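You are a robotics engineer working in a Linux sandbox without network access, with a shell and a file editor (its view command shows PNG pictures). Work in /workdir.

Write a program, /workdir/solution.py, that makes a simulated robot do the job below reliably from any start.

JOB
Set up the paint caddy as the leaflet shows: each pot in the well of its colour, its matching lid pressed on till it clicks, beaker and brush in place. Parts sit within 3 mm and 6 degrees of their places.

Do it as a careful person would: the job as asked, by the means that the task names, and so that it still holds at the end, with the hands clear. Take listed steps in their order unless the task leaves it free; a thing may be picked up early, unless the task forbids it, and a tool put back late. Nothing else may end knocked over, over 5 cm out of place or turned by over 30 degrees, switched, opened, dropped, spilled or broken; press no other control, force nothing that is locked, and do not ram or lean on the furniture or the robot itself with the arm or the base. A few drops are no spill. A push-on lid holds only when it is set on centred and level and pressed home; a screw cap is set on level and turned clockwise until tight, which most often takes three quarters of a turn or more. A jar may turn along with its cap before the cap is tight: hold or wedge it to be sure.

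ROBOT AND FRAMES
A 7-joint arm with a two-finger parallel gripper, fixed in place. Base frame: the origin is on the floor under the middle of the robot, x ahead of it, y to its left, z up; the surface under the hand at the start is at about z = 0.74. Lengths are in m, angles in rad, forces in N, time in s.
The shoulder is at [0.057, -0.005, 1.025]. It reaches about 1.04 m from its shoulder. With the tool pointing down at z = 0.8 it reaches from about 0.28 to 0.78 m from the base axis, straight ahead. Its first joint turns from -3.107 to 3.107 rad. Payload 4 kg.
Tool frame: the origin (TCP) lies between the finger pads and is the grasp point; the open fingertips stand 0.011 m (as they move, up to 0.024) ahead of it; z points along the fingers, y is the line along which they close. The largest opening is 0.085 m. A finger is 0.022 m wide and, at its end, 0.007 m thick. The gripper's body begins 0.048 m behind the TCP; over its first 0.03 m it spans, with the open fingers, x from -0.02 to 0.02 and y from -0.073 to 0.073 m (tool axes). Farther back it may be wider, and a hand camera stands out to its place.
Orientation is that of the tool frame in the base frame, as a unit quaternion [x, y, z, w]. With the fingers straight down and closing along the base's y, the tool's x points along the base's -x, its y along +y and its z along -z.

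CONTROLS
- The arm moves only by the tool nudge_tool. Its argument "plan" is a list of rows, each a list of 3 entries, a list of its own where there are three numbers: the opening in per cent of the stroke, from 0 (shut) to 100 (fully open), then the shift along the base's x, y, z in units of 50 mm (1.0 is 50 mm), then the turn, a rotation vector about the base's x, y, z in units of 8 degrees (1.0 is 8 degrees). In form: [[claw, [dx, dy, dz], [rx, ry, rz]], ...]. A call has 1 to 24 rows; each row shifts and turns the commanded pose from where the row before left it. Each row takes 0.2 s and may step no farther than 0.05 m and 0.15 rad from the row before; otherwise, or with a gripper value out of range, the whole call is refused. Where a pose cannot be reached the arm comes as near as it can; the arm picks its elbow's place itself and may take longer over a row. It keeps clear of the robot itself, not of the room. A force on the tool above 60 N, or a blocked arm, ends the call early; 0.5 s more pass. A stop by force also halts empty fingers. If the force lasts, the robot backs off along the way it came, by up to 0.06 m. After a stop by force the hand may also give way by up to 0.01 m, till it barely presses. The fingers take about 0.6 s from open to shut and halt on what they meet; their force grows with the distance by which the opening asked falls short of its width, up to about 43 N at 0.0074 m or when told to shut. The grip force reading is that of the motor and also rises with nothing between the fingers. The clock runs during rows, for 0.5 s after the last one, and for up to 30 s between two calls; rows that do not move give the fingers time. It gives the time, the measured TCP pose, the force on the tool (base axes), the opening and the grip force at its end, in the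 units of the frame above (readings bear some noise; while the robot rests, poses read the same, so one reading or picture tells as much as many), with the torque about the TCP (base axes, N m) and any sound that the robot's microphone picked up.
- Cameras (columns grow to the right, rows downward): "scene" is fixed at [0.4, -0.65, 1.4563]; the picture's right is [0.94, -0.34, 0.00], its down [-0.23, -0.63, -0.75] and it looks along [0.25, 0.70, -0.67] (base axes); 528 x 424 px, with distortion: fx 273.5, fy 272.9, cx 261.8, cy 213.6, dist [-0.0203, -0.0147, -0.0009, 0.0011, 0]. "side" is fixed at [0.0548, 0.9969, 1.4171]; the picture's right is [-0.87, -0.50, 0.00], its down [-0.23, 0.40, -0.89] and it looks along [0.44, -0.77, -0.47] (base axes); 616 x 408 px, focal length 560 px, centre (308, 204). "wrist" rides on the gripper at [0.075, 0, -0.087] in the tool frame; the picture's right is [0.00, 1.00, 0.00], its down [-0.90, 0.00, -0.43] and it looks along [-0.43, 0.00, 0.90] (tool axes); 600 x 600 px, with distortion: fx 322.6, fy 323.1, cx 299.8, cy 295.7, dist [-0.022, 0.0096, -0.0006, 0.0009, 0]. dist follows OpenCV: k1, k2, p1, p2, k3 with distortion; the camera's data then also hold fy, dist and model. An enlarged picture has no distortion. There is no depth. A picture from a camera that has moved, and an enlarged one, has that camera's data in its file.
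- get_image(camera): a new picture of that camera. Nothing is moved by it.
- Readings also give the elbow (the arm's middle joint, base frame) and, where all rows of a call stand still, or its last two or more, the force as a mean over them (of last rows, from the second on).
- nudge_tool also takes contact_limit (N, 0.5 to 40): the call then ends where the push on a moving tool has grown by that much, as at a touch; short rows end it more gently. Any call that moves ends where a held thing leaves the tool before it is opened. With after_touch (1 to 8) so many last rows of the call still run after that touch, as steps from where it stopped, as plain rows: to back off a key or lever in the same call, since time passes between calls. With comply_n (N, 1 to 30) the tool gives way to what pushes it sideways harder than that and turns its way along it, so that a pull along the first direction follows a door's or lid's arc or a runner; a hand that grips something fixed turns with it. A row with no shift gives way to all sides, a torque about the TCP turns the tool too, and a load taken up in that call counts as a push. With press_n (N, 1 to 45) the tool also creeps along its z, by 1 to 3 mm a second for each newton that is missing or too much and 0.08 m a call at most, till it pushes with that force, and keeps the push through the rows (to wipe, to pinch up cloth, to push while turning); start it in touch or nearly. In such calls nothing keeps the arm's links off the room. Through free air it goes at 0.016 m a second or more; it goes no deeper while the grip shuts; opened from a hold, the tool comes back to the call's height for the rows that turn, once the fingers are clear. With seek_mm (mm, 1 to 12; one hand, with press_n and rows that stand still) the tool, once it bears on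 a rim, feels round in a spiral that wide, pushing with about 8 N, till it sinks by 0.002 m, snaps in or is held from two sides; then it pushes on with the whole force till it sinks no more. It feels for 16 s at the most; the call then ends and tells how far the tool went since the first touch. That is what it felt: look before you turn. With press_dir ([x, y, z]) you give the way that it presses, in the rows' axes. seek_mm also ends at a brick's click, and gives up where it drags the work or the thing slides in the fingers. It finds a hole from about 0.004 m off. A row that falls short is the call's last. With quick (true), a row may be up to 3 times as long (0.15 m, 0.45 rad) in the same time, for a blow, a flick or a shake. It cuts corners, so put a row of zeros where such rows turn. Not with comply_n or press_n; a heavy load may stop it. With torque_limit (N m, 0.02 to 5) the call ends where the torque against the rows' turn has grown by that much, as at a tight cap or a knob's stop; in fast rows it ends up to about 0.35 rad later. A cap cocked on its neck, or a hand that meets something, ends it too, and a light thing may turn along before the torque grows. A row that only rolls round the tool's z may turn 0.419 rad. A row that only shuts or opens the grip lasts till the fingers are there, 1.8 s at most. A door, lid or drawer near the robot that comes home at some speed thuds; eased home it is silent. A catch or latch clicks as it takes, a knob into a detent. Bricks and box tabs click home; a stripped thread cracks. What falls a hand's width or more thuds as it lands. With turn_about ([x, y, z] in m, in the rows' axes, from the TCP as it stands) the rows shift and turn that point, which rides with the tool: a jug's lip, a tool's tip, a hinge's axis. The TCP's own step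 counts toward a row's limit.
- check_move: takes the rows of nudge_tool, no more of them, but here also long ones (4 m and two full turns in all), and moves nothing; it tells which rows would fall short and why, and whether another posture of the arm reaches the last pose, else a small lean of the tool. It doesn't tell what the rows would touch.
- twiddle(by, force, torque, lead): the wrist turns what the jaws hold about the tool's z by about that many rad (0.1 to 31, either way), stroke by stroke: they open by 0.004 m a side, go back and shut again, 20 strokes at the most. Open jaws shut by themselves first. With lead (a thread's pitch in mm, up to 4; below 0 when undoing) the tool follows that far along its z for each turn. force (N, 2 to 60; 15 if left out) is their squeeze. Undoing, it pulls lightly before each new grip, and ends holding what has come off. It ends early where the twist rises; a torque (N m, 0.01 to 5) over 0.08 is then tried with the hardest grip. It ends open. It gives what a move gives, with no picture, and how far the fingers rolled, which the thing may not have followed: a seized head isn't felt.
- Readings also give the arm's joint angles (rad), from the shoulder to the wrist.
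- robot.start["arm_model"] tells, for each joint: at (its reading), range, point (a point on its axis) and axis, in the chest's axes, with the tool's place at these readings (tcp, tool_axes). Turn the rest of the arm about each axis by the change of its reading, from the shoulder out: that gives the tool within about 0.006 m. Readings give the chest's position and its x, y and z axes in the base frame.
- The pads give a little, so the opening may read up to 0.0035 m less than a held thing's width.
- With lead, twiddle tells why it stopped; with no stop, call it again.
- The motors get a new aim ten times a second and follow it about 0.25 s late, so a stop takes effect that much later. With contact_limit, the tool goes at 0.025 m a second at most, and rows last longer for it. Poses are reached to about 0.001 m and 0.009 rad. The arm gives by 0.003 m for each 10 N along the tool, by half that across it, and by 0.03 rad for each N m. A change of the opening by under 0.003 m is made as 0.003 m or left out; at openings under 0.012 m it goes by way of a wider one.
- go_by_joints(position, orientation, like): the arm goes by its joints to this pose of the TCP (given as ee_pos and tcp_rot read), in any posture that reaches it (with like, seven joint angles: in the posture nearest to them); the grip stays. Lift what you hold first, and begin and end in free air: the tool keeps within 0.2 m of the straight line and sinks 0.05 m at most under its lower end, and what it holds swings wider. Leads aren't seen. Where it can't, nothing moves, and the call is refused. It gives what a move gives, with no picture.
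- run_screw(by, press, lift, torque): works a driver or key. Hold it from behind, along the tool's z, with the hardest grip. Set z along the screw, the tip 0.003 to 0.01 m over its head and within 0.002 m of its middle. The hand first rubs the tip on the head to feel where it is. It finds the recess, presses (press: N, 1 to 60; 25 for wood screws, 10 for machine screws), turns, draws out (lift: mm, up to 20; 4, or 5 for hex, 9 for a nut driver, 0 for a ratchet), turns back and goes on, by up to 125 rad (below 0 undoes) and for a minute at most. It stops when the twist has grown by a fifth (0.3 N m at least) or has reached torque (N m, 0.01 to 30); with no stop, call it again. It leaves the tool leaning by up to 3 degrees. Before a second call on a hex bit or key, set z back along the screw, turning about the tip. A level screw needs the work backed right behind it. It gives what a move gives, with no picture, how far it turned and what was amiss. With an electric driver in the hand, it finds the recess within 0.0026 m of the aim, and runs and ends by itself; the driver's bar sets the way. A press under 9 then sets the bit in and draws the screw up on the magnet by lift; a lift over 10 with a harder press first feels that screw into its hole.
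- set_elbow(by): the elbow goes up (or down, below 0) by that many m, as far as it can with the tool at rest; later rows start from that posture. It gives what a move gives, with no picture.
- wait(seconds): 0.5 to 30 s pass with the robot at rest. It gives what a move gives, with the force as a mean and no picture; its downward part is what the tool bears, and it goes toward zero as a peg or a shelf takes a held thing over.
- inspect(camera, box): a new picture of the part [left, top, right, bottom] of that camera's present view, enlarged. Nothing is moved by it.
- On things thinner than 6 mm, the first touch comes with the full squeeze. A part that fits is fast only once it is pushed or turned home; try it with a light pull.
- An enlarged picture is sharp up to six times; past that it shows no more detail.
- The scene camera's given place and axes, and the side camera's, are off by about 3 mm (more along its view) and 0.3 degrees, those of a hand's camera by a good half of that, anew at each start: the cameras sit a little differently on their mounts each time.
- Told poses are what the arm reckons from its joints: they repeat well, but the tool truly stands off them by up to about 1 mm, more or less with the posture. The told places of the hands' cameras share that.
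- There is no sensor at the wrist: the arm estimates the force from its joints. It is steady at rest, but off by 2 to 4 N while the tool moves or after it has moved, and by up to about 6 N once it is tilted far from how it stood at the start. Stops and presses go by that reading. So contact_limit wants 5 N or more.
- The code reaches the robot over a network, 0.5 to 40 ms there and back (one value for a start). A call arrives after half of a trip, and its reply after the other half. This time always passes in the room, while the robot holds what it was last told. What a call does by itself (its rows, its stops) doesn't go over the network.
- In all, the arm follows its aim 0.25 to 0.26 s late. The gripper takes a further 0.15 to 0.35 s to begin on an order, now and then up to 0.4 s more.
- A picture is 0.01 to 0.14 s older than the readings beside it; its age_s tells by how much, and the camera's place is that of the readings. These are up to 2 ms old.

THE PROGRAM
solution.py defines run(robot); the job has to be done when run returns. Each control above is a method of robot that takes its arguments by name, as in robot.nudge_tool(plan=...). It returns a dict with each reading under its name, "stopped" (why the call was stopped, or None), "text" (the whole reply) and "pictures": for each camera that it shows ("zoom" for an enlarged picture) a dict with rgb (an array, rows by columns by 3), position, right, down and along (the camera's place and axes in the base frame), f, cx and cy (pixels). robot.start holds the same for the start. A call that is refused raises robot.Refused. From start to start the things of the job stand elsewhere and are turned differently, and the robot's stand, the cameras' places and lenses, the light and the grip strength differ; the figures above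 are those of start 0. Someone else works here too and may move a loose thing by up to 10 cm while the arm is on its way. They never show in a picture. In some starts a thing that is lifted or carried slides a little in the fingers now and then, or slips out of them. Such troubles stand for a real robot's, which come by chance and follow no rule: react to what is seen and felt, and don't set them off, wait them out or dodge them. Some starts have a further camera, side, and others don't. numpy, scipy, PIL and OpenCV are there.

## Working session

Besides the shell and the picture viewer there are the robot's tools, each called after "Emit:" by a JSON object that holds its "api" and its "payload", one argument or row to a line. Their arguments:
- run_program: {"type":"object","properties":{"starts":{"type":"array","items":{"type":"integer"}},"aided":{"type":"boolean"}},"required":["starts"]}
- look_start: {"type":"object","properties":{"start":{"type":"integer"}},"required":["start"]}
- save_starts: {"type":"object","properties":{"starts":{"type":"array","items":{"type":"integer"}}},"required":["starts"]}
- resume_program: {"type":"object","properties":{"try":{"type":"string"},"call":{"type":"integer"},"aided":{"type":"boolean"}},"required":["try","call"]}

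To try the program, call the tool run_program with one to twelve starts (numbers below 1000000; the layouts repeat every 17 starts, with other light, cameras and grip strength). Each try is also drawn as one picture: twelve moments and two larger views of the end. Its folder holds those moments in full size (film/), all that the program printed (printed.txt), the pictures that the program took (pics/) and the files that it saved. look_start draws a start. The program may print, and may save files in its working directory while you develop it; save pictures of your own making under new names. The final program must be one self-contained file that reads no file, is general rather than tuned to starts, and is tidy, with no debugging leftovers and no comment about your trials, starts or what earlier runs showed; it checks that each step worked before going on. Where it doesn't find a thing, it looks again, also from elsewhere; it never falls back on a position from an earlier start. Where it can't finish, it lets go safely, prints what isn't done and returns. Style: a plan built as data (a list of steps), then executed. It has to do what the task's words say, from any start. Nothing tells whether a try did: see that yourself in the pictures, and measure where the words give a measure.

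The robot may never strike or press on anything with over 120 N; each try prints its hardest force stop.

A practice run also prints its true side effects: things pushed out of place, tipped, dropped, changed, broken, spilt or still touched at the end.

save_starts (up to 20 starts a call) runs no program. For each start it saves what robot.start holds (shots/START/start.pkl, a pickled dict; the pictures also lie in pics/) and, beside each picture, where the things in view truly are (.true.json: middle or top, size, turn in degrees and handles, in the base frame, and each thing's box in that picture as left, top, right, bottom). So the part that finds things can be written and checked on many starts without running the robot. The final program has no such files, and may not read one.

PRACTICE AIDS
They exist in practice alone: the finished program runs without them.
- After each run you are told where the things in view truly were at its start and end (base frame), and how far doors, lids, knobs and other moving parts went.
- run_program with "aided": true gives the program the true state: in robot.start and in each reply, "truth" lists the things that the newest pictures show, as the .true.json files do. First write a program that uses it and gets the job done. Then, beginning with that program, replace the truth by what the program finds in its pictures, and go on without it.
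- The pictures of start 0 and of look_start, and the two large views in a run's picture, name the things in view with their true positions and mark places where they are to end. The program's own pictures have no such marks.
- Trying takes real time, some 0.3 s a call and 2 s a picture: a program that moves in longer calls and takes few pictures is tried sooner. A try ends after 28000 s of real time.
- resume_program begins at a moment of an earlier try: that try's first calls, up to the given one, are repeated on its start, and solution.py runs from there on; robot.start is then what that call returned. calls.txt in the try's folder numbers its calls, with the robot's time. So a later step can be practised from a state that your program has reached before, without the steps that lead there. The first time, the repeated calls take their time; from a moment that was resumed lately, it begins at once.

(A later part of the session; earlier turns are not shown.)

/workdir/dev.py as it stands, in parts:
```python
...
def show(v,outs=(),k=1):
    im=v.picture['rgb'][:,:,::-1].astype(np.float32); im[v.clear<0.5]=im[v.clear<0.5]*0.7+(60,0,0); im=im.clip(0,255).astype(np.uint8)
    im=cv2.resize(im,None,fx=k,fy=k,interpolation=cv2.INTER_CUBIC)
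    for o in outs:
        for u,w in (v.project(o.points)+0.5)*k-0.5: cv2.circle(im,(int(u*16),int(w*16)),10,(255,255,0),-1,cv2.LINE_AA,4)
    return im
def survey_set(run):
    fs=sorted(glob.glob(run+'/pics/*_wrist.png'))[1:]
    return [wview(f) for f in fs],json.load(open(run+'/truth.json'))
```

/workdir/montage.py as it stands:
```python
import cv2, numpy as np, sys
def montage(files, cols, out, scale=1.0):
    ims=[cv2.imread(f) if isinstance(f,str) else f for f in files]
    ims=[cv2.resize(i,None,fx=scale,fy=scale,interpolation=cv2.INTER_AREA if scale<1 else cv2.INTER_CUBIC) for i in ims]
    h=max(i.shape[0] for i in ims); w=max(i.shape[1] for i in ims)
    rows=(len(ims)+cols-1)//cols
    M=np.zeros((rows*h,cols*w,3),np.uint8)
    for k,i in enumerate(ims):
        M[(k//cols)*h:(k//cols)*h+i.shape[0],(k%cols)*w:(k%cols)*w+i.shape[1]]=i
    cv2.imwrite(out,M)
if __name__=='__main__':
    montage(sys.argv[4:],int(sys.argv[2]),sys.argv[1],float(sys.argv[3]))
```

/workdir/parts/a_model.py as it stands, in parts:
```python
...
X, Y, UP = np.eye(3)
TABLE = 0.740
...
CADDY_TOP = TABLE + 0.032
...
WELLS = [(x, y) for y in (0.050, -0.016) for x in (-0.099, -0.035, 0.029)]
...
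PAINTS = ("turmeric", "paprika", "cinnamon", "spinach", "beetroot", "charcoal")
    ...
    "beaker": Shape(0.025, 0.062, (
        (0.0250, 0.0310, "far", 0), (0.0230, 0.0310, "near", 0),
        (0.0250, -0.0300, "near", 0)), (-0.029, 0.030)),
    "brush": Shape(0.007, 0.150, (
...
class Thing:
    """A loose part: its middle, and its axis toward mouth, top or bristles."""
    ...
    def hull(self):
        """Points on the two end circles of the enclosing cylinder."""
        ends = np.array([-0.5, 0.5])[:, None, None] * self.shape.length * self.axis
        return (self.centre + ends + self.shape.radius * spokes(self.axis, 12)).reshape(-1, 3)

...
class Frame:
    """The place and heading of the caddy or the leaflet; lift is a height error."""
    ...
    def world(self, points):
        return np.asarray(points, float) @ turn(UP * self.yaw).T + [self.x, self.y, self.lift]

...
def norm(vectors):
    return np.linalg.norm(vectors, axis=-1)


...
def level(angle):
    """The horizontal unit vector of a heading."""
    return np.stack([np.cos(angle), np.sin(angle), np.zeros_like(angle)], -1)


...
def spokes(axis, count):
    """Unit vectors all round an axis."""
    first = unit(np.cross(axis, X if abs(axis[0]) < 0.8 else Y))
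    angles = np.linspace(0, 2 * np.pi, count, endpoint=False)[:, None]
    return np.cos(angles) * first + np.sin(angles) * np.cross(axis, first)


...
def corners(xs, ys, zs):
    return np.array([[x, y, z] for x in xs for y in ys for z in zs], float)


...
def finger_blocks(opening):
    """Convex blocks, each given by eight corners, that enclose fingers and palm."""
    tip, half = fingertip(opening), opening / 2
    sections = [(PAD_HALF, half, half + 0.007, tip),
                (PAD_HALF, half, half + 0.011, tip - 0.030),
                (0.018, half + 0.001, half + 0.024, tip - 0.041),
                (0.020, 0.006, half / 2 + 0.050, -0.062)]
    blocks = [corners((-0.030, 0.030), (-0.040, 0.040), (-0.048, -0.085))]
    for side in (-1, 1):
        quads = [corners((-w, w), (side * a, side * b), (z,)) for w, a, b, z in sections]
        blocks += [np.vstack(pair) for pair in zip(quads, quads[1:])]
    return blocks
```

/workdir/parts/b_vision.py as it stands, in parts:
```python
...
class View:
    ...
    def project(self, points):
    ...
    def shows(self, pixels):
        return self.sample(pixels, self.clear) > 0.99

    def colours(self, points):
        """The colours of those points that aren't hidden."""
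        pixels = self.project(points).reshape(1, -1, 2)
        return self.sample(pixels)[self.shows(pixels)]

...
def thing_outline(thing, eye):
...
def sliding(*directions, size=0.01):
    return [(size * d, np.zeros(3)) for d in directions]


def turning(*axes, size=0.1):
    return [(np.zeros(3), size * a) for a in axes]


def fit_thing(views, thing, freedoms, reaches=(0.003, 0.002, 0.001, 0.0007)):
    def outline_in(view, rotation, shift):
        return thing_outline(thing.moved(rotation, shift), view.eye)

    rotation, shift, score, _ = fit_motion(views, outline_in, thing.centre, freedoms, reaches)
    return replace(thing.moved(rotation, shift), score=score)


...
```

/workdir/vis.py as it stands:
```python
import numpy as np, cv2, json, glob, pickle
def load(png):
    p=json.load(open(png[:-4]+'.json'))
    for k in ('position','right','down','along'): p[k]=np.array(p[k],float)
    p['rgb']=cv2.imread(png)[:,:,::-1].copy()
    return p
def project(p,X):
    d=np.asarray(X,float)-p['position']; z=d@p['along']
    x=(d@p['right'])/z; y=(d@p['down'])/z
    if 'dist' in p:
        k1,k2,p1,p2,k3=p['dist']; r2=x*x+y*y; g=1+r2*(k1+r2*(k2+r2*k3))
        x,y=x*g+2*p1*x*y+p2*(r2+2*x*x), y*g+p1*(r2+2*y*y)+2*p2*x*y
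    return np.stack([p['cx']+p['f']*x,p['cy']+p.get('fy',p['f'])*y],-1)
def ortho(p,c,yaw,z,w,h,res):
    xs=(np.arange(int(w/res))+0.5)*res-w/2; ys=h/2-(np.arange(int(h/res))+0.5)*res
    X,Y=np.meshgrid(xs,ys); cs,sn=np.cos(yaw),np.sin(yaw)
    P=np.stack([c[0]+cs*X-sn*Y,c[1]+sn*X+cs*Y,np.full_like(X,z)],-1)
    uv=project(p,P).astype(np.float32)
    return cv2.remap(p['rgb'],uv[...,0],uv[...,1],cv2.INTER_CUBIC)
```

```bash
cd /workdir; cat parts/b_vision.py; cat dev.py; cat t1.py; cat probe_lib.py
```

```text
# --------------------------------------------------------------------------
# Pictures and edge fitting
# --------------------------------------------------------------------------

def camera_pose(picture):
    """The told place of a picture's camera and its axes as columns."""
    u, _, vt = np.linalg.svd(np.column_stack([picture[k] for k in ("right", "down", "along")]))
    return np.array(picture["position"], float), u @ vt


class View:
    """One picture, with its camera and a mask of what is hidden in it."""

    def __init__(self, picture):
        self.picture = picture
        self.eye, self.axes = camera_pose(picture)
        self.image = cv2.GaussianBlur(picture["rgb"].astype(np.float32), (0, 0), 0.8)
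        self.clear = np.ones(self.image.shape[:2], np.float32)
        self.tool = None

    def project(self, points):
        picture = self.picture
        local = (np.asarray(points, float) - self.eye) @ self.axes
        depth = np.maximum(local[..., 2], 1e-3)
        x, y = np.clip(local[..., 0] / depth, -2, 2), np.clip(local[..., 1] / depth, -2, 2)
        k1, k2, p1, p2, k3 = picture.get("dist", np.zeros(5))
        r2 = x * x + y * y
        gain = 1 + r2 * (k1 + r2 * (k2 + r2 * k3))
        x, y = (x * gain + 2 * p1 * x * y + p2 * (r2 + 2 * x * x),
                y * gain + 2 * p2 * x * y + p1 * (r2 + 2 * y * y))
        return np.stack([picture["cx"] + picture["f"] * x,
                         picture["cy"] + picture.get("fy", picture["f"]) * y], -1)

    def pixels_per_metre(self, point):
        return self.picture["f"] / max((point - self.eye) @ self.axes[:, 2], 0.02)

    def sample(self, pixels, layer=None):
        """Colours at an array of pixels, rows by columns by two."""
        layer = self.image if layer is None else layer
        return cv2.remap(layer, pixels.astype(np.float32), None, cv2.INTER_LINEAR)

    def shows(self, pixels):
        return self.sample(pixels, self.clear) > 0.99

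    def colours(self, points):
        """The colours of those points that aren't hidden."""
        pixels = self.project(points).reshape(1, -1, 2)
        return self.sample(pixels)[self.shows(pixels)]

    def without(self, blocks, margin=0.001):
        """A copy in which the given convex solids count as hidden."""
        view = copy(self)
        view.clear = self.clear.copy()
        for block in blocks:
            if np.min((block - self.eye) @ self.axes[:, 2]) > 0.005:
                hull = cv2.convexHull(np.round(self.project(block)).astype(np.int32))
                edge = int(2 * margin * self.pixels_per_metre(block.mean(0))) + 1
                cv2.fillConvexPoly(view.clear, hull, 0)
                cv2.polylines(view.clear, [hull], True, 0, edge)
        return view


@dataclass
class Outline:
    """Points on the edges of a model, with the edges' tangents and whitening."""
    points: np.ndarray
    tangents: np.ndarray
    outward: np.ndarray
    whitening: np.ndarray

    @staticmethod
    def of(pieces):
        columns = [[np.broadcast_to(item, piece[0].shape) for item in piece] for piece in pieces]
        points, tangents, outward, whitening = (np.vstack(c) for c in zip(*columns))
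        return Outline(points, tangents, outward, whitening[:, 0])


def thing_outline(thing, eye):
    shape, axis = thing.shape, thing.axis
    radial = spokes(axis, 56 if shape.radius > 0.01 else 32)
    pieces = []
    for radius, place, side, whitening in shape.circles:
        points = thing.centre + place * axis + radius * radial
        near = np.sum(radial * (eye - points), -1) > 0
        end_shows = (eye - points[0]) @ axis * place > 0
        keep = {"near": near, "far": ~near & end_shows, "all": near | end_shows}[side]
        pieces.append((points[keep], np.cross(axis, radial[keep]), radial[keep], whitening))
    toward = eye - thing.centre - (eye - thing.centre) @ axis * axis
    if norm(toward) > 1.3 * shape.radius:
        share = shape.radius / norm(toward)
        places = np.arange(*shape.wall, 0.003)[:, None]
        for side in (-1, 1):
            out = share * unit(toward) + side * np.sqrt(1 - share**2) * np.cross(axis, unit(toward))
            pieces.append((thing.centre + places * axis + shape.radius * out, axis, out, 0))
    return Outline.of(pieces)


def caddy_outline(caddy):
    radial = spokes(UP, 48)
    circles = [(well, RING_RADIUS, 1) for well in WELLS] + [(RECESS, RECESS_RADIUS, 1)]
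    pieces = [(caddy.world([*place, CADDY_TOP]) + radius * radial, np.cross(UP, radial), radial, 0)
              for place, radius, _ in circles]
    for out, along in ((X, Y), (-X, Y), (Y, X), (-Y, X)):
        half_out, half_along = np.abs(out[:2]) @ CADDY_HALF, along[:2] @ CADDY_HALF
        places = np.arange(0.004 - half_along, half_along, 0.008)[:, None]
        rotation = turn(UP * caddy.yaw)
        pieces.append((caddy.world(out * half_out + places * along + UP * CADDY_TOP),
                       rotation @ along, rotation @ out, 0))
    return Outline.of(pieces)


def find_edges(view, outline, reach):
    """Search across each outline point, reach pixels both ways, for an edge.

    Returns the points that show, their pixels' normals, the edge pixels and a
    weight from 0 to 1 for how clear each edge is.
    """
    pixels = view.project(outline.points)
    tangents = unit(view.project(outline.points + 1e-4 * outline.tangents) - pixels)
    normals = tangents[:, ::-1] * [1, -1]
    outward = np.sum(normals * (view.project(outline.points + 1e-4 * outline.outward) - pixels), -1)
    normals *= np.where(outward < 0, -1, 1)[:, None]
    steps = np.arange(-reach - 1, reach + 1.01, 0.5)
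    track = pixels[:, None] + steps[:, None] * normals[:, None]
    shown = view.shows(track)
    profile = sum(view.sample(track + shift * tangents[:, None]) for shift in (-1.5, 0, 1.5)) / 3
    slope = profile[:, 2:] - profile[:, :-2]
    strength = norm(slope) / (0.5 + profile.mean((1, 2))[:, None] / 250)
    wrong_way = outline.whitening[:, None] * slope[..., 2] < 0
    strength[wrong_way | ~shown[:, 2:] | ~shown[:, :-2]] = 0
    before, here, after = strength[:, :-2], strength[:, 1:-1], strength[:, 2:]
    peaks = np.where((here >= before) & (here >= after) & (before * after > 0), here, 0)
    best = np.argmax(np.sqrt(peaks) * np.exp(-0.5 * (steps[2:-2] / reach)**2), 1)
    rows = np.arange(len(best))
    a, b, c = before[rows, best], here[rows, best], after[rows, best]
    offsets = steps[2:-2][best] + np.clip(0.25 * (c - a) / np.maximum(2 * b - a - c, 1e-6), -0.5, 0.5)
    weights = peaks[rows, best]**2 / (peaks[rows, best]**2 + 16)
    keep = shown[:, len(steps) // 2]
    return (outline.points[keep], normals[keep],
            (pixels + offsets[:, None] * normals)[keep], weights[keep])


def fit_motion(views, outline_in, pivot, freedoms, reaches):
    """Move a model rigidly until its outline lies on the pictures' edges.

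    outline_in(view, rotation, shift) gives the moved model's outline. Each
    freedom is (shift, turn about pivot), scaled to its likely size. Returns the
    motion, the share of shown points that lie on an edge, and their number.
    """
    freedoms = np.array([np.concatenate(f) for f in freedoms], float)
    amounts = np.zeros(len(freedoms))

    def motion():
        shift, spin = np.split(amounts @ freedoms, 2)
        rotation = turn(spin)
        return rotation, pivot + shift - rotation @ pivot

    for reach in reaches:
        rotation, shift = motion()
        slopes, misses, weights = [], [], []
        for view in views:
            pixel_reach = max(1.5, round(2 * reach * view.pixels_per_metre(pivot)) / 2)
            points, normals, found, weight = find_edges(view, outline_in(view, rotation, shift), pixel_reach)
            pixels = view.project(points)
            arms = points - (rotation @ pivot + shift)
            moves = [1e-3 * (f[:3] + np.cross(f[3:], arms)) for f in freedoms]
            slopes.append(np.stack([1e3 * np.sum((view.project(points + m) - pixels) * normals, -1)
                                    for m in moves], -1))
            misses.append(np.sum((found - pixels) * normals, -1))
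            weights.append(weight)
        slopes, misses, weights = np.vstack(slopes), np.concatenate(misses), np.concatenate(weights)
        if len(misses) < 12:
            return rotation, shift, 0.0, 0
        step = np.zeros(len(freedoms))
        for spread in (pixel_reach, pixel_reach / 2, pixel_reach / 4, 0, 0):
            trust = weights / (1 + ((misses - slopes @ step) / max(spread, 0.7))**2)**2
            weighted = slopes.T * trust
            step = np.linalg.solve(weighted @ slopes + np.eye(len(step)), weighted @ misses - amounts)
        amounts += step
    on_edge = weights * (np.abs(misses - slopes @ step) < 1.0)
    return (*motion(), on_edge.mean(), len(on_edge))


def sliding(*directions, size=0.01):
    return [(size * d, np.zeros(3)) for d in directions]


def turning(*axes, size=0.1):
    return [(np.zeros(3), size * a) for a in axes]


def fit_thing(views, thing, freedoms, reaches=(0.003, 0.002, 0.001, 0.0007)):
    def outline_in(view, rotation, shift):
        return thing_outline(thing.moved(rotation, shift), view.eye)

    rotation, shift, score, _ = fit_motion(views, outline_in, thing.centre, freedoms, reaches)
    return replace(thing.moved(rotation, shift), score=score)


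def fit_caddy(views, caddy, free_height=True, reaches=(0.004, 0.002, 0.001, 0.0007)):
    def moved(rotation, shift):
        x, y, z = rotation @ [caddy.x, caddy.y, caddy.lift] + shift
        return Frame(x, y, caddy.yaw + heading(rotation[:, 0]), z)

    freedoms = sliding(X, Y) + turning(UP) + sliding(UP, size=0.001 if free_height else 1e-6)
    rotation, shift, score, count = fit_motion(
        views, lambda _, *motion: caddy_outline(moved(*motion)),
        caddy.world(UP * CADDY_TOP), freedoms, reaches)
    return replace(moved(rotation, shift), score=score * min(1, count / 80))


# --------------------------------------------------------------------------
# Finding things in plan views
# --------------------------------------------------------------------------

class Plan:
    """A grid over part of the table, onto which pictures are laid flat."""

    CELL = 0.0015

    def __init__(self, low, high):
        self.low = np.array(low[:2], float)
        axes = [np.arange(a, b, self.CELL) for a, b in zip(low[:2], high[:2])]
        self.grid = np.stack(np.meshgrid(*axes), -1)

    @staticmethod
    def around(point, half):
        return Plan(point[:2] - half, point[:2] + half)

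    def fuse(self, views, height, respond):
        """Average respond(image, shown) -> (answers, weight) over the views."""
        points = np.dstack([self.grid, np.full(self.grid.shape[:2], height)])
        total, weights = None, np.zeros(self.grid.shape[:2], np.float32)
        for view in views:
            rows, columns = np.nonzero(view.shows(view.project(points[::8, ::8])))
            if len(rows) == 0:
                continue
            part = np.s_[8 * rows.min():8 * rows.max() + 8, 8 * columns.min():8 * columns.max() + 8]
            pixels = view.project(points[part])
            shown = cv2.erode(view.shows(pixels).astype(np.float32), np.ones((5, 5)))
            answers, weight = respond(view.sample(pixels), shown)
            if total is None:
                total = np.zeros((len(answers), *weights.shape), np.float32)
            total[(slice(None), *part)] += answers
            weights[part] += weight
        return None if total is None else total / np.maximum(weights, 0.8)

    def peaks(self, answer, least, spacing, count):
        size = int(spacing / self.CELL) * 2 + 1
        rows, columns = np.nonzero((answer >= cv2.dilate(answer, np.ones((size, size)))) & (answer > least))
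        order = np.argsort(-answer[rows, columns])[:count]
        return [(rows[k], columns[k]) for k in order]

    def lookup(self, answer, points):
        cells = (points[..., :2] - self.low) / self.CELL
        flat = cv2.remap(answer, cells.reshape(len(cells), -1, 2).astype(np.float32), None, cv2.INTER_LINEAR)
        return flat.reshape(points.shape[:-1])


def edge_field(image, shown):
    """Edge direction as a doubled angle, with a strength that saturates at 1."""
    dx = cv2.Sobel(image, cv2.CV_32F, 1, 0, scale=0.125)
    dy = cv2.Sobel(image, cv2.CV_32F, 0, 1, scale=0.125)
    xx, yy, xy = (dx * dx).sum(-1), (dy * dy).sum(-1), (dx * dy).sum(-1)
    gain = shown / (xx + yy + (3 + image.mean(-1) / 30)**2)
    return (xx - yy) * gain, 2 * xy * gain


def ring_kernel(radius):
    """A thin ring of unit sum, and the angle of each of its cells."""
    size = int(radius / Plan.CELL) + 2
    y, x = np.mgrid[-size:size + 1, -size:size + 1]
    ring = np.maximum(0, 1 - np.abs(np.hypot(x, y) - radius / Plan.CELL))
    return (ring / ring.sum()).astype(np.float32), np.arctan2(y, x).astype(np.float32)


def round_edges(*radii):
    """A response to circular edges of the given radii."""
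    def respond(image, shown):
        cosine, sine = edge_field(image, shown)
        answers = []
        for radius in radii:
            ring, angle = ring_kernel(radius)
            answers.append(cv2.filter2D(cosine, -1, ring * np.cos(2 * angle))
                           + cv2.filter2D(sine, -1, ring * np.sin(2 * angle)))
        return np.array(answers), cv2.filter2D(shown, -1, ring)
    return respond


def white_rims(image, shown):
    """A response to the white neck of an open pot."""
    blue = image[..., 2]
    ridge = blue - cv2.morphologyEx(blue, cv2.MORPH_OPEN, cv2.getStructuringElement(cv2.MORPH_ELLIPSE, (9, 9)))
    ridge = shown * ridge**2 / (ridge**2 + 30**2)
    ring = ring_kernel(0.0152)[0]
    answer = cv2.filter2D(ridge, -1, ring) - cv2.filter2D(ridge, -1, ring_kernel(0.006)[0]) / 2
    return answer[None], cv2.filter2D(shown, -1, ring)


def find_caddy(views, plan):
    """The likeliest place of the caddy's pattern of rings and holes, or None."""
    answers = plan.fuse(views, CADDY_TOP, round_edges(WELL_RADIUS, RECESS_RADIUS, RING_RADIUS))
    if answers is None:
        return None
    wells = cv2.dilate((answers[0] + answers[2]) / 2, np.ones((3, 3)))
    recess = cv2.dilate(answers[1], np.ones((3, 3)))
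    yaws = np.radians(np.arange(0, 360, 1.5))
    pattern = np.array([[*place, 0] for place in WELLS + [RECESS]])
    pattern = np.einsum("yij,pj->ypi", turn(yaws[:, None] * UP), pattern)[..., :2]
    guesses = []
    for cell in plan.peaks(wells, 0.15, 0.02, 10):
        for anchor in range(len(WELLS)):
            origins = plan.grid[cell] - pattern[:, anchor]
            places = origins[:, None] + pattern
            merit = plan.lookup(wells, places[:, :-1]).sum(1) + plan.lookup(recess, places[:, -1:])[:, 0]
            k = merit.argmax()
            guesses.append(Frame(*origins[k], wrap(yaws[k]), score=merit[k]))
    distinct = []
    for guess in sorted(guesses, key=lambda g: -g.score):
        if all(np.hypot(guess.x - g.x, guess.y - g.y) > 0.01 or abs(wrap(guess.yaw - g.yaw)) > 0.1
               for g in distinct):
            distinct.append(guess)
    fits = [fit_caddy(views, guess, False, (0.005, 0.003, 0.002, 0.001)) for guess in distinct[:4]]
    return max(fits, key=lambda f: f.score, default=None)
import glob, json, os, time, sys
src=''.join(open(f).read() for f in sorted(glob.glob('/workdir/parts/*.py')))
open('/workdir/sol_dev.py','w').write(src)
from sol_dev import *
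from vis import load
from montage import montage
np.set_printoptions(precision=4,suppress=True,linewidth=170)
_al=np.array([-0.43,0,0.9028]); MOUNT=np.column_stack([Y,np.cross(_al,Y),_al])
def wview(f,opening=0.085):
    v=View(load(f)); R=v.axes@MOUNT.T; p=v.eye-R@CAMERA; v.tool=(p,R)
    return v.without([b@R.T+p for b in finger_blocks(opening)],0.0015)
def show(v,outs=(),k=1):
    im=v.picture['rgb'][:,:,::-1].astype(np.float32); im[v.clear<0.5]=im[v.clear<0.5]*0.7+(60,0,0); im=im.clip(0,255).astype(np.uint8)
    im=cv2.resize(im,None,fx=k,fy=k,interpolation=cv2.INTER_CUBIC)
    for o in outs:
        for u,w in (v.project(o.points)+0.5)*k-0.5: cv2.circle(im,(int(u*16),int(w*16)),10,(255,255,0),-1,cv2.LINE_AA,4)
    return im
def survey_set(run):
    fs=sorted(glob.glob(run+'/pics/*_wrist.png'))[1:]
    return [wview(f) for f in fs],json.load(open(run+'/truth.json'))
from dev import *
for s in range(12):
    V,T=survey_set(f'runs/007_start{s}')
    t0=time.time(); plan=Plan((-0.1,-0.9),(0.95,0.9))
    c=find_caddy(V[:6],plan); t=T['paint caddy']
    print(s,round(time.time()-t0,1),np.round([1000*(c.x-t['centre'][0]),1000*(c.y-t['centre'][1]),np.degrees(wrap(c.yaw-np.radians(t['yaw']))),c.score],2),end=' | ')
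    for v in V[6:]:
        d=fit_caddy([v],c); print(np.round([1000*(d.x-t['centre'][0]),1000*(d.y-t['centre'][1]),1000*d.lift,d.score],1),end='')
    print()
ims=[show(V[7],[caddy_outline(d)])]
ims+=[show(wview('runs/005_start13/pics/027_wrist.png',0.038)),show(wview('runs/005_start13/pics/016_wrist.png',0.06))]
montage(ims,3,'v/a.png')
import numpy as np, json, pickle, time
from scipy.spatial.transform import Rotation as Rot
np.set_printoptions(precision=4,suppress=True,linewidth=160)
def frame(psi,tau=0.0):
    c,s=np.cos(psi),np.sin(psi)
    x=np.array([np.cos(tau)*c,np.cos(tau)*s,np.sin(tau)]); z=np.array([np.sin(tau)*c,np.sin(tau)*s,-np.cos(tau)])
    return Rot.from_matrix(np.stack([x,np.cross(z,x),z],1))
def brief(r):
    extra={k:v for k,v in r.items() if k not in ('text','truth','pictures','chest position','chest axes','elbow','joint angles',"joints allow a turn about the tool's z of",'moment') and v is not None}
    return ' '.join(f'{k}={v}' for k,v in extra.items())
class Arm:
    def __init__(s,robot):
        s.r=robot; s.last=robot.start; s.p=np.array(robot.start['ee_pos']); s.R=Rot.from_quat(robot.start['tcp_rot']); s.claw=100
    def sync(s,r):
        s.last=r; s.p=np.array(r['ee_pos']); s.R=Rot.from_quat(r['tcp_rot'])
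    def go(s,p,R=None,claw=None,step=0.04,hold=0,**kw):
        R=s.R if R is None else R
        if claw is not None: s.claw=claw
        d=np.array(p)-s.p; w=(R*s.R.inv()).as_rotvec()
        n=max(1,int(np.ceil(max(np.linalg.norm(d)/step,np.linalg.norm(w)/0.14))))
        rows=[[s.claw,list(d/n/0.05),list(np.degrees(w)/n/8)]]*n+[[s.claw,[0,0,0],[0,0,0]]]*hold
        for i in range(0,len(rows),24):
            s.last=s.r.nudge_tool(plan=rows[i:i+24],**kw)
        s.p=np.array(p,float); s.R=R
        print('go',s.p,'err',1000*(np.array(s.last['ee_pos'])-s.p),np.degrees((Rot.from_quat(s.last['tcp_rot'])*R.inv()).as_rotvec()).round(2),brief(s.last))
        if s.last['stopped']: s.sync(s.last)
        return s.last
def proj(p,X):
    d=np.array(X)-p['position']; z=d@p['along']
    return np.array([p['cx']+p['f']*(d@p['right'])/z, p['cy']+p['f']*(d@p['down'])/z])
def zoom_at(robot,pic,X,half,cam='wrist'):
    u,v=proj(pic,X)
    return robot.inspect(camera=cam,box=[int(u-half),int(v-half*(1 if cam=='wrist' else 0.7)),int(u+half),int(v+half*(1 if cam=='wrist' else 0.7))])
def truth(r,*names):
    for t in r['truth']:
        if any(n in t['name'] for n in names): print('   TRUE',t)
```

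```bash
cd /workdir; cat solution.py; cat vis.py; ls runs; cat runs/007_start0/truth.json | head -c 2500; ls runs/007_start0 runs/007_start0/pics
```

```text
import numpy as np, json, pickle, time
from scipy.spatial.transform import Rotation as Rot
np.set_printoptions(precision=4,suppress=True,linewidth=160)
def frame(psi,tau=0.0):
    c,s=np.cos(psi),np.sin(psi)
    x=np.array([np.cos(tau)*c,np.cos(tau)*s,np.sin(tau)]); z=np.array([np.sin(tau)*c,np.sin(tau)*s,-np.cos(tau)])
    return Rot.from_matrix(np.stack([x,np.cross(z,x),z],1))
def brief(r):
    extra={k:v for k,v in r.items() if k not in ('text','truth','pictures','chest position','chest axes','elbow','joint angles',"joints allow a turn about the tool's z of",'moment') and v is not None}
    return ' '.join(f'{k}={v}' for k,v in extra.items())
class Arm:
    def __init__(s,robot):
        s.r=robot; s.last=robot.start; s.p=np.array(robot.start['ee_pos']); s.R=Rot.from_quat(robot.start['tcp_rot']); s.claw=100
    def sync(s,r):
        s.last=r; s.p=np.array(r['ee_pos']); s.R=Rot.from_quat(r['tcp_rot'])
    def go(s,p,R=None,claw=None,step=0.04,hold=0,**kw):
        R=s.R if R is None else R
        if claw is not None: s.claw=claw
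        d=np.array(p)-s.p; w=(R*s.R.inv()).as_rotvec()
        n=max(1,int(np.ceil(max(np.linalg.norm(d)/step,np.linalg.norm(w)/0.14))))
        rows=[[s.claw,list(d/n/0.05),list(np.degrees(w)/n/8)]]*n+[[s.claw,[0,0,0],[0,0,0]]]*hold
        for i in range(0,len(rows),24):
            s.last=s.r.nudge_tool(plan=rows[i:i+24],**kw)
        s.p=np.array(p,float); s.R=R
        print('go',s.p,'err',1000*(np.array(s.last['ee_pos'])-s.p),np.degrees((Rot.from_quat(s.last['tcp_rot'])*R.inv()).as_rotvec()).round(2),brief(s.last))
        if s.last['stopped']: s.sync(s.last)
        return s.last
def proj(p,X):
    d=np.array(X)-p['position']; z=d@p['along']
    return np.array([p['cx']+p['f']*(d@p['right'])/z, p['cy']+p['f']*(d@p['down'])/z])
def zoom_at(robot,pic,X,half,cam='wrist'):
    u,v=proj(pic,X)
    return robot.inspect(camera=cam,box=[int(u-half),int(v-half*(1 if cam=='wrist' else 0.7)),int(u+half),int(v+half*(1 if cam=='wrist' else 0.7))])
def truth(r,*names):
    for t in r['truth']:
        if any(n in t['name'] for n in names): print('   TRUE',t)
def run(robot):
    a=Arm(robot)
    p=robot.start['ee_pos']
    azs=np.radians([-75,-45,-15,15,45,75])
    if p[1]>0: azs=azs[::-1]
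    tau=np.radians(27)
    T={t['name']:t for t in robot.start['truth']}
    for k,az in enumerate(azs):
        P=np.array([0.06+0.45*np.cos(az),0.45*np.sin(az),1.13])
        if k==0:
            r=robot.go_by_joints(position=list(P),orientation=list(frame(az,tau).as_quat()),like=[az,0.0,0,1.6,0,1.0,0]); print(r['text']); a.sync(r)
        else:
            r=a.go(P,frame(az,tau),100,hold=1); print(r['joint angles'])
        r=robot.get_image(camera='wrist')
        T.update({t['name']:t for t in r['truth']})
    c=np.array(T['paint caddy']['centre']); az=np.arctan2(c[1],c[0]-0.06)
    a.go([0.06+0.45*np.cos(az/2+azs[-1]/2),0.45*np.sin(az/2+azs[-1]/2),1.1],frame(az/2+azs[-1]/2,0.3))
    for dpsi in (0,-1.4,0,1.4):
        R=frame(az+dpsi,0.15); M=R.as_matrix()
        cam=M@[0.075,0,-0.087]; d=M@[-0.2,0,0.98]
        P=np.array([c[0],c[1],0.772])-d*0.25-cam
        r=a.go(P,R,hold=1); print(r['joint angles'])
        r=robot.get_image(camera='wrist')
    json.dump(T,open('truth.json','w'))
import numpy as np, cv2, json, glob, pickle
def load(png):
    p=json.load(open(png[:-4]+'.json'))
    for k in ('position','right','down','along'): p[k]=np.array(p[k],float)
    p['rgb']=cv2.imread(png)[:,:,::-1].copy()
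    return p
def project(p,X):
    d=np.asarray(X,float)-p['position']; z=d@p['along']
    x=(d@p['right'])/z; y=(d@p['down'])/z
    if 'dist' in p:
        k1,k2,p1,p2,k3=p['dist']; r2=x*x+y*y; g=1+r2*(k1+r2*(k2+r2*k3))
        x,y=x*g+2*p1*x*y+p2*(r2+2*x*x), y*g+p1*(r2+2*y*y)+2*p2*x*y
    return np.stack([p['cx']+p['f']*x,p['cy']+p.get('fy',p['f'])*y],-1)
def ortho(p,c,yaw,z,w,h,res):
    xs=(np.arange(int(w/res))+0.5)*res-w/2; ys=h/2-(np.arange(int(h/res))+0.5)*res
    X,Y=np.meshgrid(xs,ys); cs,sn=np.cos(yaw),np.sin(yaw)
    P=np.stack([c[0]+cs*X-sn*Y,c[1]+sn*X+cs*Y,np.full_like(X,z)],-1)
    uv=project(p,P).astype(np.float32)
    return cv2.remap(p['rgb'],uv[...,0],uv[...,1],cv2.INTER_CUBIC)
002_start5
003_start13
004_start2
005_start13
006_start13
007_start0
007_start1
007_start10
007_start11
007_start2
007_start3
007_start4
007_start5
007_start6
007_start7
007_start8
007_start9
{"paint caddy": {"name": "paint caddy", "centre": [0.655, 0.029, 0.764], "size": [0.27, 0.17, 0.048], "yaw": 4.0, "tilt": 0, "foot_top_z": [0.74, 0.788]}, "turmeric paint pot": {"name": "turmeric paint pot", "centre": [0.826, 0.257, 0.763], "size": [0.038, 0.038, 0.046], "yaw": -22.0, "tilt": 0, "foot_top_z": [0.74, 0.786]}, "paprika paint pot": {"name": "paprika paint pot", "centre": [0.454, 0.08, 0.763], "size": [0.038, 0.038, 0.046], "yaw": 21.0, "tilt": 0, "foot_top_z": [0.74, 0.786]}, "cinnamon paint pot": {"name": "cinnamon paint pot", "centre": [0.576, 0.218, 0.763], "size": [0.038, 0.038, 0.046], "yaw": -68.0, "tilt": 0, "foot_top_z": [0.74, 0.786]}, "spinach paint pot": {"name": "spinach paint pot", "centre": [0.577, 0.294, 0.763], "size": [0.038, 0.038, 0.046], "yaw": 24.0, "tilt": 0, "foot_top_z": [0.74, 0.786]}, "beetroot paint pot": {"name": "beetroot paint pot", "centre": [0.388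, 0.282, 0.763], "size": [0.038, 0.038, 0.046], "yaw": -164.0, "tilt": 0, "foot_top_z": [0.74, 0.786]}, "charcoal paint pot": {"name": "charcoal paint pot", "centre": [0.655, 0.351, 0.763], "size": [0.038, 0.038, 0.046], "yaw": -145.0, "tilt": 0, "foot_top_z": [0.74, 0.786]}, "water beaker": {"name": "water beaker", "centre": [0.541, -0.232, 0.771], "size": [0.05, 0.05, 0.062], "yaw": 85.0, "tilt": 0, "foot_top_z": [0.74, 0.802]}, "chubby paintbrush": {"name": "chubby paintbrush", "centre": [0.691, 0.195, 0.747], "size": [0.15, 0.014, 0.014], "yaw": 153.0, "tilt": 0, "foot_top_z": [0.74, 0.754]}, "turmeric pot lid": {"name": "turmeric pot lid", "centre": [0.635, -0.347, 0.747], "size": [0.04, 0.04, 0.014], "yaw": 6.0, "tilt": 0, "foot_top_z": [0.74, 0.753]}, "paprika pot lid": {"name": "paprika pot lid", "centre": [0.613, -0.163, 0.747], "size": [0.04, 0.04, 0.014], "yaw": -97.0, "tilt": 0, "foot_top_z": [0.74, 0.753]}, "cinnamon pot lid": {"name": "cinnamon pot lid", "centre": [0.458, -0.039, 0.747], "size": [0.04, 0.04, 0.014], "yaw": -163.0, "tilt": 0, "foot_top_z": [0.74, 0.753]}, "spinach pot lid": {"name": "spinach pot lid", "centre": [0.715, -0.181, 0.747], "size": [0.04, 0.04, 0.014], "yaw": -176.0, "tilt": 0, "foot_top_z": [0.74, 0.753]}, "beetroot pot lid": {"name": "beetroot pot lid", "centre": [0.752, -0.289, 0.747], "size": [0.04, 0.04, 0.014], "yaw": -71.0, "tilt": 0, "foot_top_z": [0.74, 0.753]}, "charcoal pot lid": {"name": "charcoal pot lid", "centre": [0.495, -0.384, 0.747], "size": [0.04, 0.04, 0.014], "yaw": 132.0, "tilt": 0, "foot_top_z": [0.74, 0.runs/007_start0:
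calls.txt
film
film.png
pics
printed.txt
solution.py
truth.json

runs/007_start0/pics:
000_scene.json
000_scene.png
000_side.json
000_side.png
000_wrist.json
000_wrist.png
003_wrist.json
003_wrist.png
005_wrist.json
005_wrist.png
007_wrist.json
007_wrist.png
010_wrist.json
010_wrist.png
012_wrist.json
012_wrist.png
014_wrist.json
014_wrist.png
018_wrist.json
018_wrist.png
021_wrist.json
021_wrist.png
023_wrist.json
023_wrist.png
026_wrist.json
026_wrist.png
```

```bash
cd /workdir; python3 montage.py v/a.png 3 0.75 $(ls runs/007_start0/pics/*_wrist.png | sed -n 2,7p)
```

```text
(no output)
```

View /workdir/v/a.png

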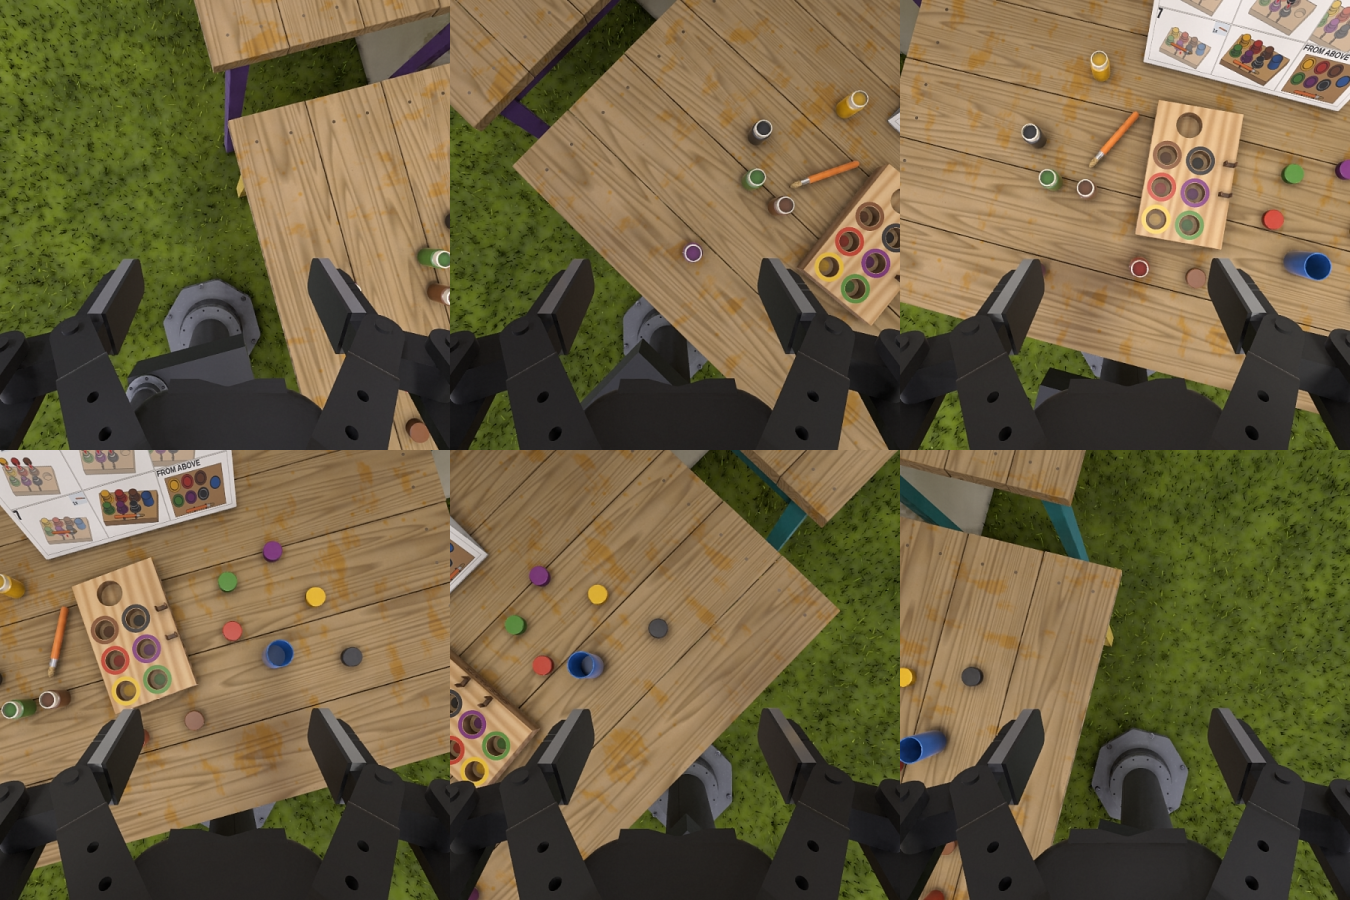

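```bash
cd /workdir; python3 - <<'E'
import re
s=open('parts/a_model.py').read()
s=s.replace("""                (0.020, 0.006, half / 2 + 0.050, -0.062)]
    blocks = [corners((-0.030, 0.030), (-0.040, 0.040), (-0.048, -0.085))]""","""                (0.020, 0.006, half / 2 + 0.046, -0.062)]
    blocks = [corners((-0.020, 0.020), (-0.040, 0.040), (-0.056, -0.085))]""")
open('parts/a_model.py','w').write(s)
E
cat > t2.py <<'E'
from dev import *
ims=[]
def tthing(t):
    k='pot' if 'paint pot' in t['name'] else 'lid' if 'lid' in t['name'] else 'beaker' if 'beaker' in t['name'] else 'brush' if 'brush' in t['name'] else None
    if k is None: return None
    return Thing(k,np.array(t['centre']),level(np.radians(t['yaw'])) if k=='brush' else UP.copy(),t['name'].split()[0] if k in('pot','lid') else '')
if __name__=='__main__':
  for kind in ('brush','beaker'):
    cand=[]
    for s in range(12):
        V,T=survey_set(f'runs/007_start{s}')
        th=[tthing(t) for t in T.values()]; th=[t for t in th if t and t.kind==kind][0]
        for v in V:
            if v.shows(v.project(th.hull())[None]).all(): cand.append((norm(v.eye-th.centre),s,v,th))
    cand.sort(key=lambda c:c[0])
    for d,s,v,th in cand[:3]:
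        f=fit_thing([v],th,sliding(X,Y)+(turning(UP) if kind=='brush' else []))
        print(kind,s,round(d,3),1000*(f.centre-th.centre),f.score)
        u=v.project(th.centre).astype(int); h=110 if kind=='brush' else 66; k=4 if kind=='brush' else 7
        im=show(v,[thing_outline(f,v.eye)],k); im=cv2.copyMakeBorder(im,h*k,h*k,h*k,h*k,0)
        ims.append(cv2.resize(im[u[1]*k:(u[1]+2*h)*k,u[0]*k:(u[0]+2*h)*k],(500,500),interpolation=cv2.INTER_AREA))
  montage(ims,3,'v/a.png')
E
python3 t2.py
```

```text
brush 0 0.322 [-2.389   0.3781  0.    ] 0.9266035
brush 0 0.322 [-2.4997  0.1544  0.    ] 0.92646694
brush 9 0.496 [0.7191 0.3921 0.    ] 0.9029505
beaker 10 0.301 [-1.002   1.5924  0.    ] 0.84770054
beaker 11 0.31 [-0.6539  0.8382  0.    ] 0.77473223
beaker 11 0.31 [-0.8996 -1.0854  0.    ] 0.81141555
```

View /workdir/v/a.png

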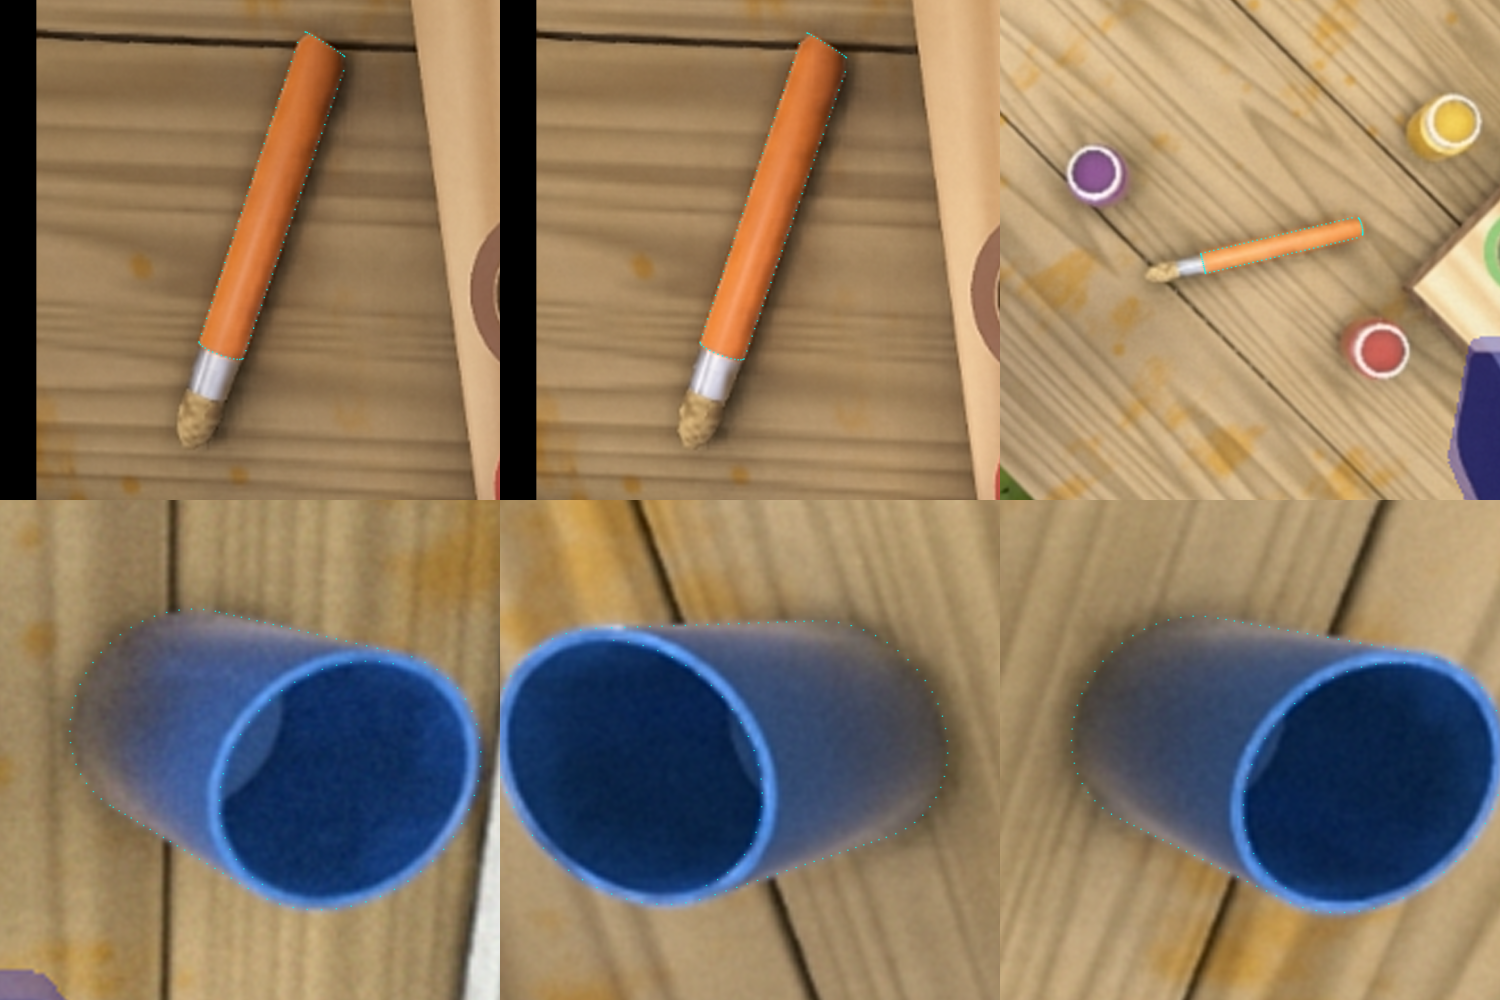

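```bash
cd /workdir; python3 - <<'E'
s=open('parts/a_model.py').read()
s=s.replace("""        (0.0250, 0.0310, "far", 0), (0.0230, 0.0310, "near", 0),
        (0.0250, -0.0300, "near", 0)), (-0.029, 0.030)),""","""        (0.0230, 0.0310, "all", 1), (0.0250, 0.0310, "near", -1),
        (0.0250, 0.0310, "far", 0), (0.0245, -0.0300, "near", 0)), (-0.029, 0.030)),""")
open('parts/a_model.py','w').write(s)
E
cat > t3.py <<'E'
from t2 import *
import pickle
rows=[]
sw=np.zeros((12*4*14,20*4*14//1,3),np.uint8)
img=np.zeros((12*60,21*70,3),np.uint8)
for s in range(12):
    V,T=survey_set(f'runs/007_start{s}')
    ths=[t for t in map(tthing,T.values()) if t]
    c=T['paint caddy']; cad=Frame(*c['centre'][:2],np.radians(c['yaw']))
    items=[]
    for t in ths:
        if t.kind=='brush': pts=t.centre+np.linspace(-.06,.025,20)[:,None]*t.axis+UP*0.005
        else:
            z={'pot':0.781,'lid':0.7535,'beaker':0.802}[t.kind]; r={'pot':0.007,'lid':0.012,'beaker':0.015}[t.kind]
            pts=np.vstack([np.r_[t.centre[:2],z]+spokes(UP,12)*q for q in (r,r/2)])
        items.append((t.kind,t.paint,pts))
    for p,w in zip(PAINTS,WELLS): items.append(('ring',p,cad.world([*w,CADDY_TOP])+spokes(UP,24)*0.0245))
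    order={'pot':0,'lid':1,'ring':2,'beaker':3,'brush':4}
    items.sort(key=lambda i:(order[i[0]],PAINTS.index(i[1]) if i[1] else 0))
    for j,(kind,p,pts) in enumerate(items):
        cs=[]
        for v in V:
            col=v.colours(pts)
            if len(col)>len(pts)*0.6:
                wood=v.colours(np.r_[pts.mean(0)[:2],TABLE]+np.vstack([spokes(UP,40)*q for q in (0.05,0.08,0.11)]))
                cs.append(np.median(col,0)); rows.append((s,kind,p,cs[-1],np.median(wood,0),V.index(v)))
        for k,cc in enumerate(cs): img[s*60:s*60+56,j*70+k*66//len(cs):j*70+(k+1)*66//len(cs)]=cc[::-1]
    img[s*60:s*60+56,20*70:]=np.median([r[4] for r in rows if r[0]==s],0)[::-1]
cv2.imwrite('v/a.png',img); pickle.dump(rows,open('cols.pkl','wb'))
E
python3 t3.py
```

```text
(no output)
```

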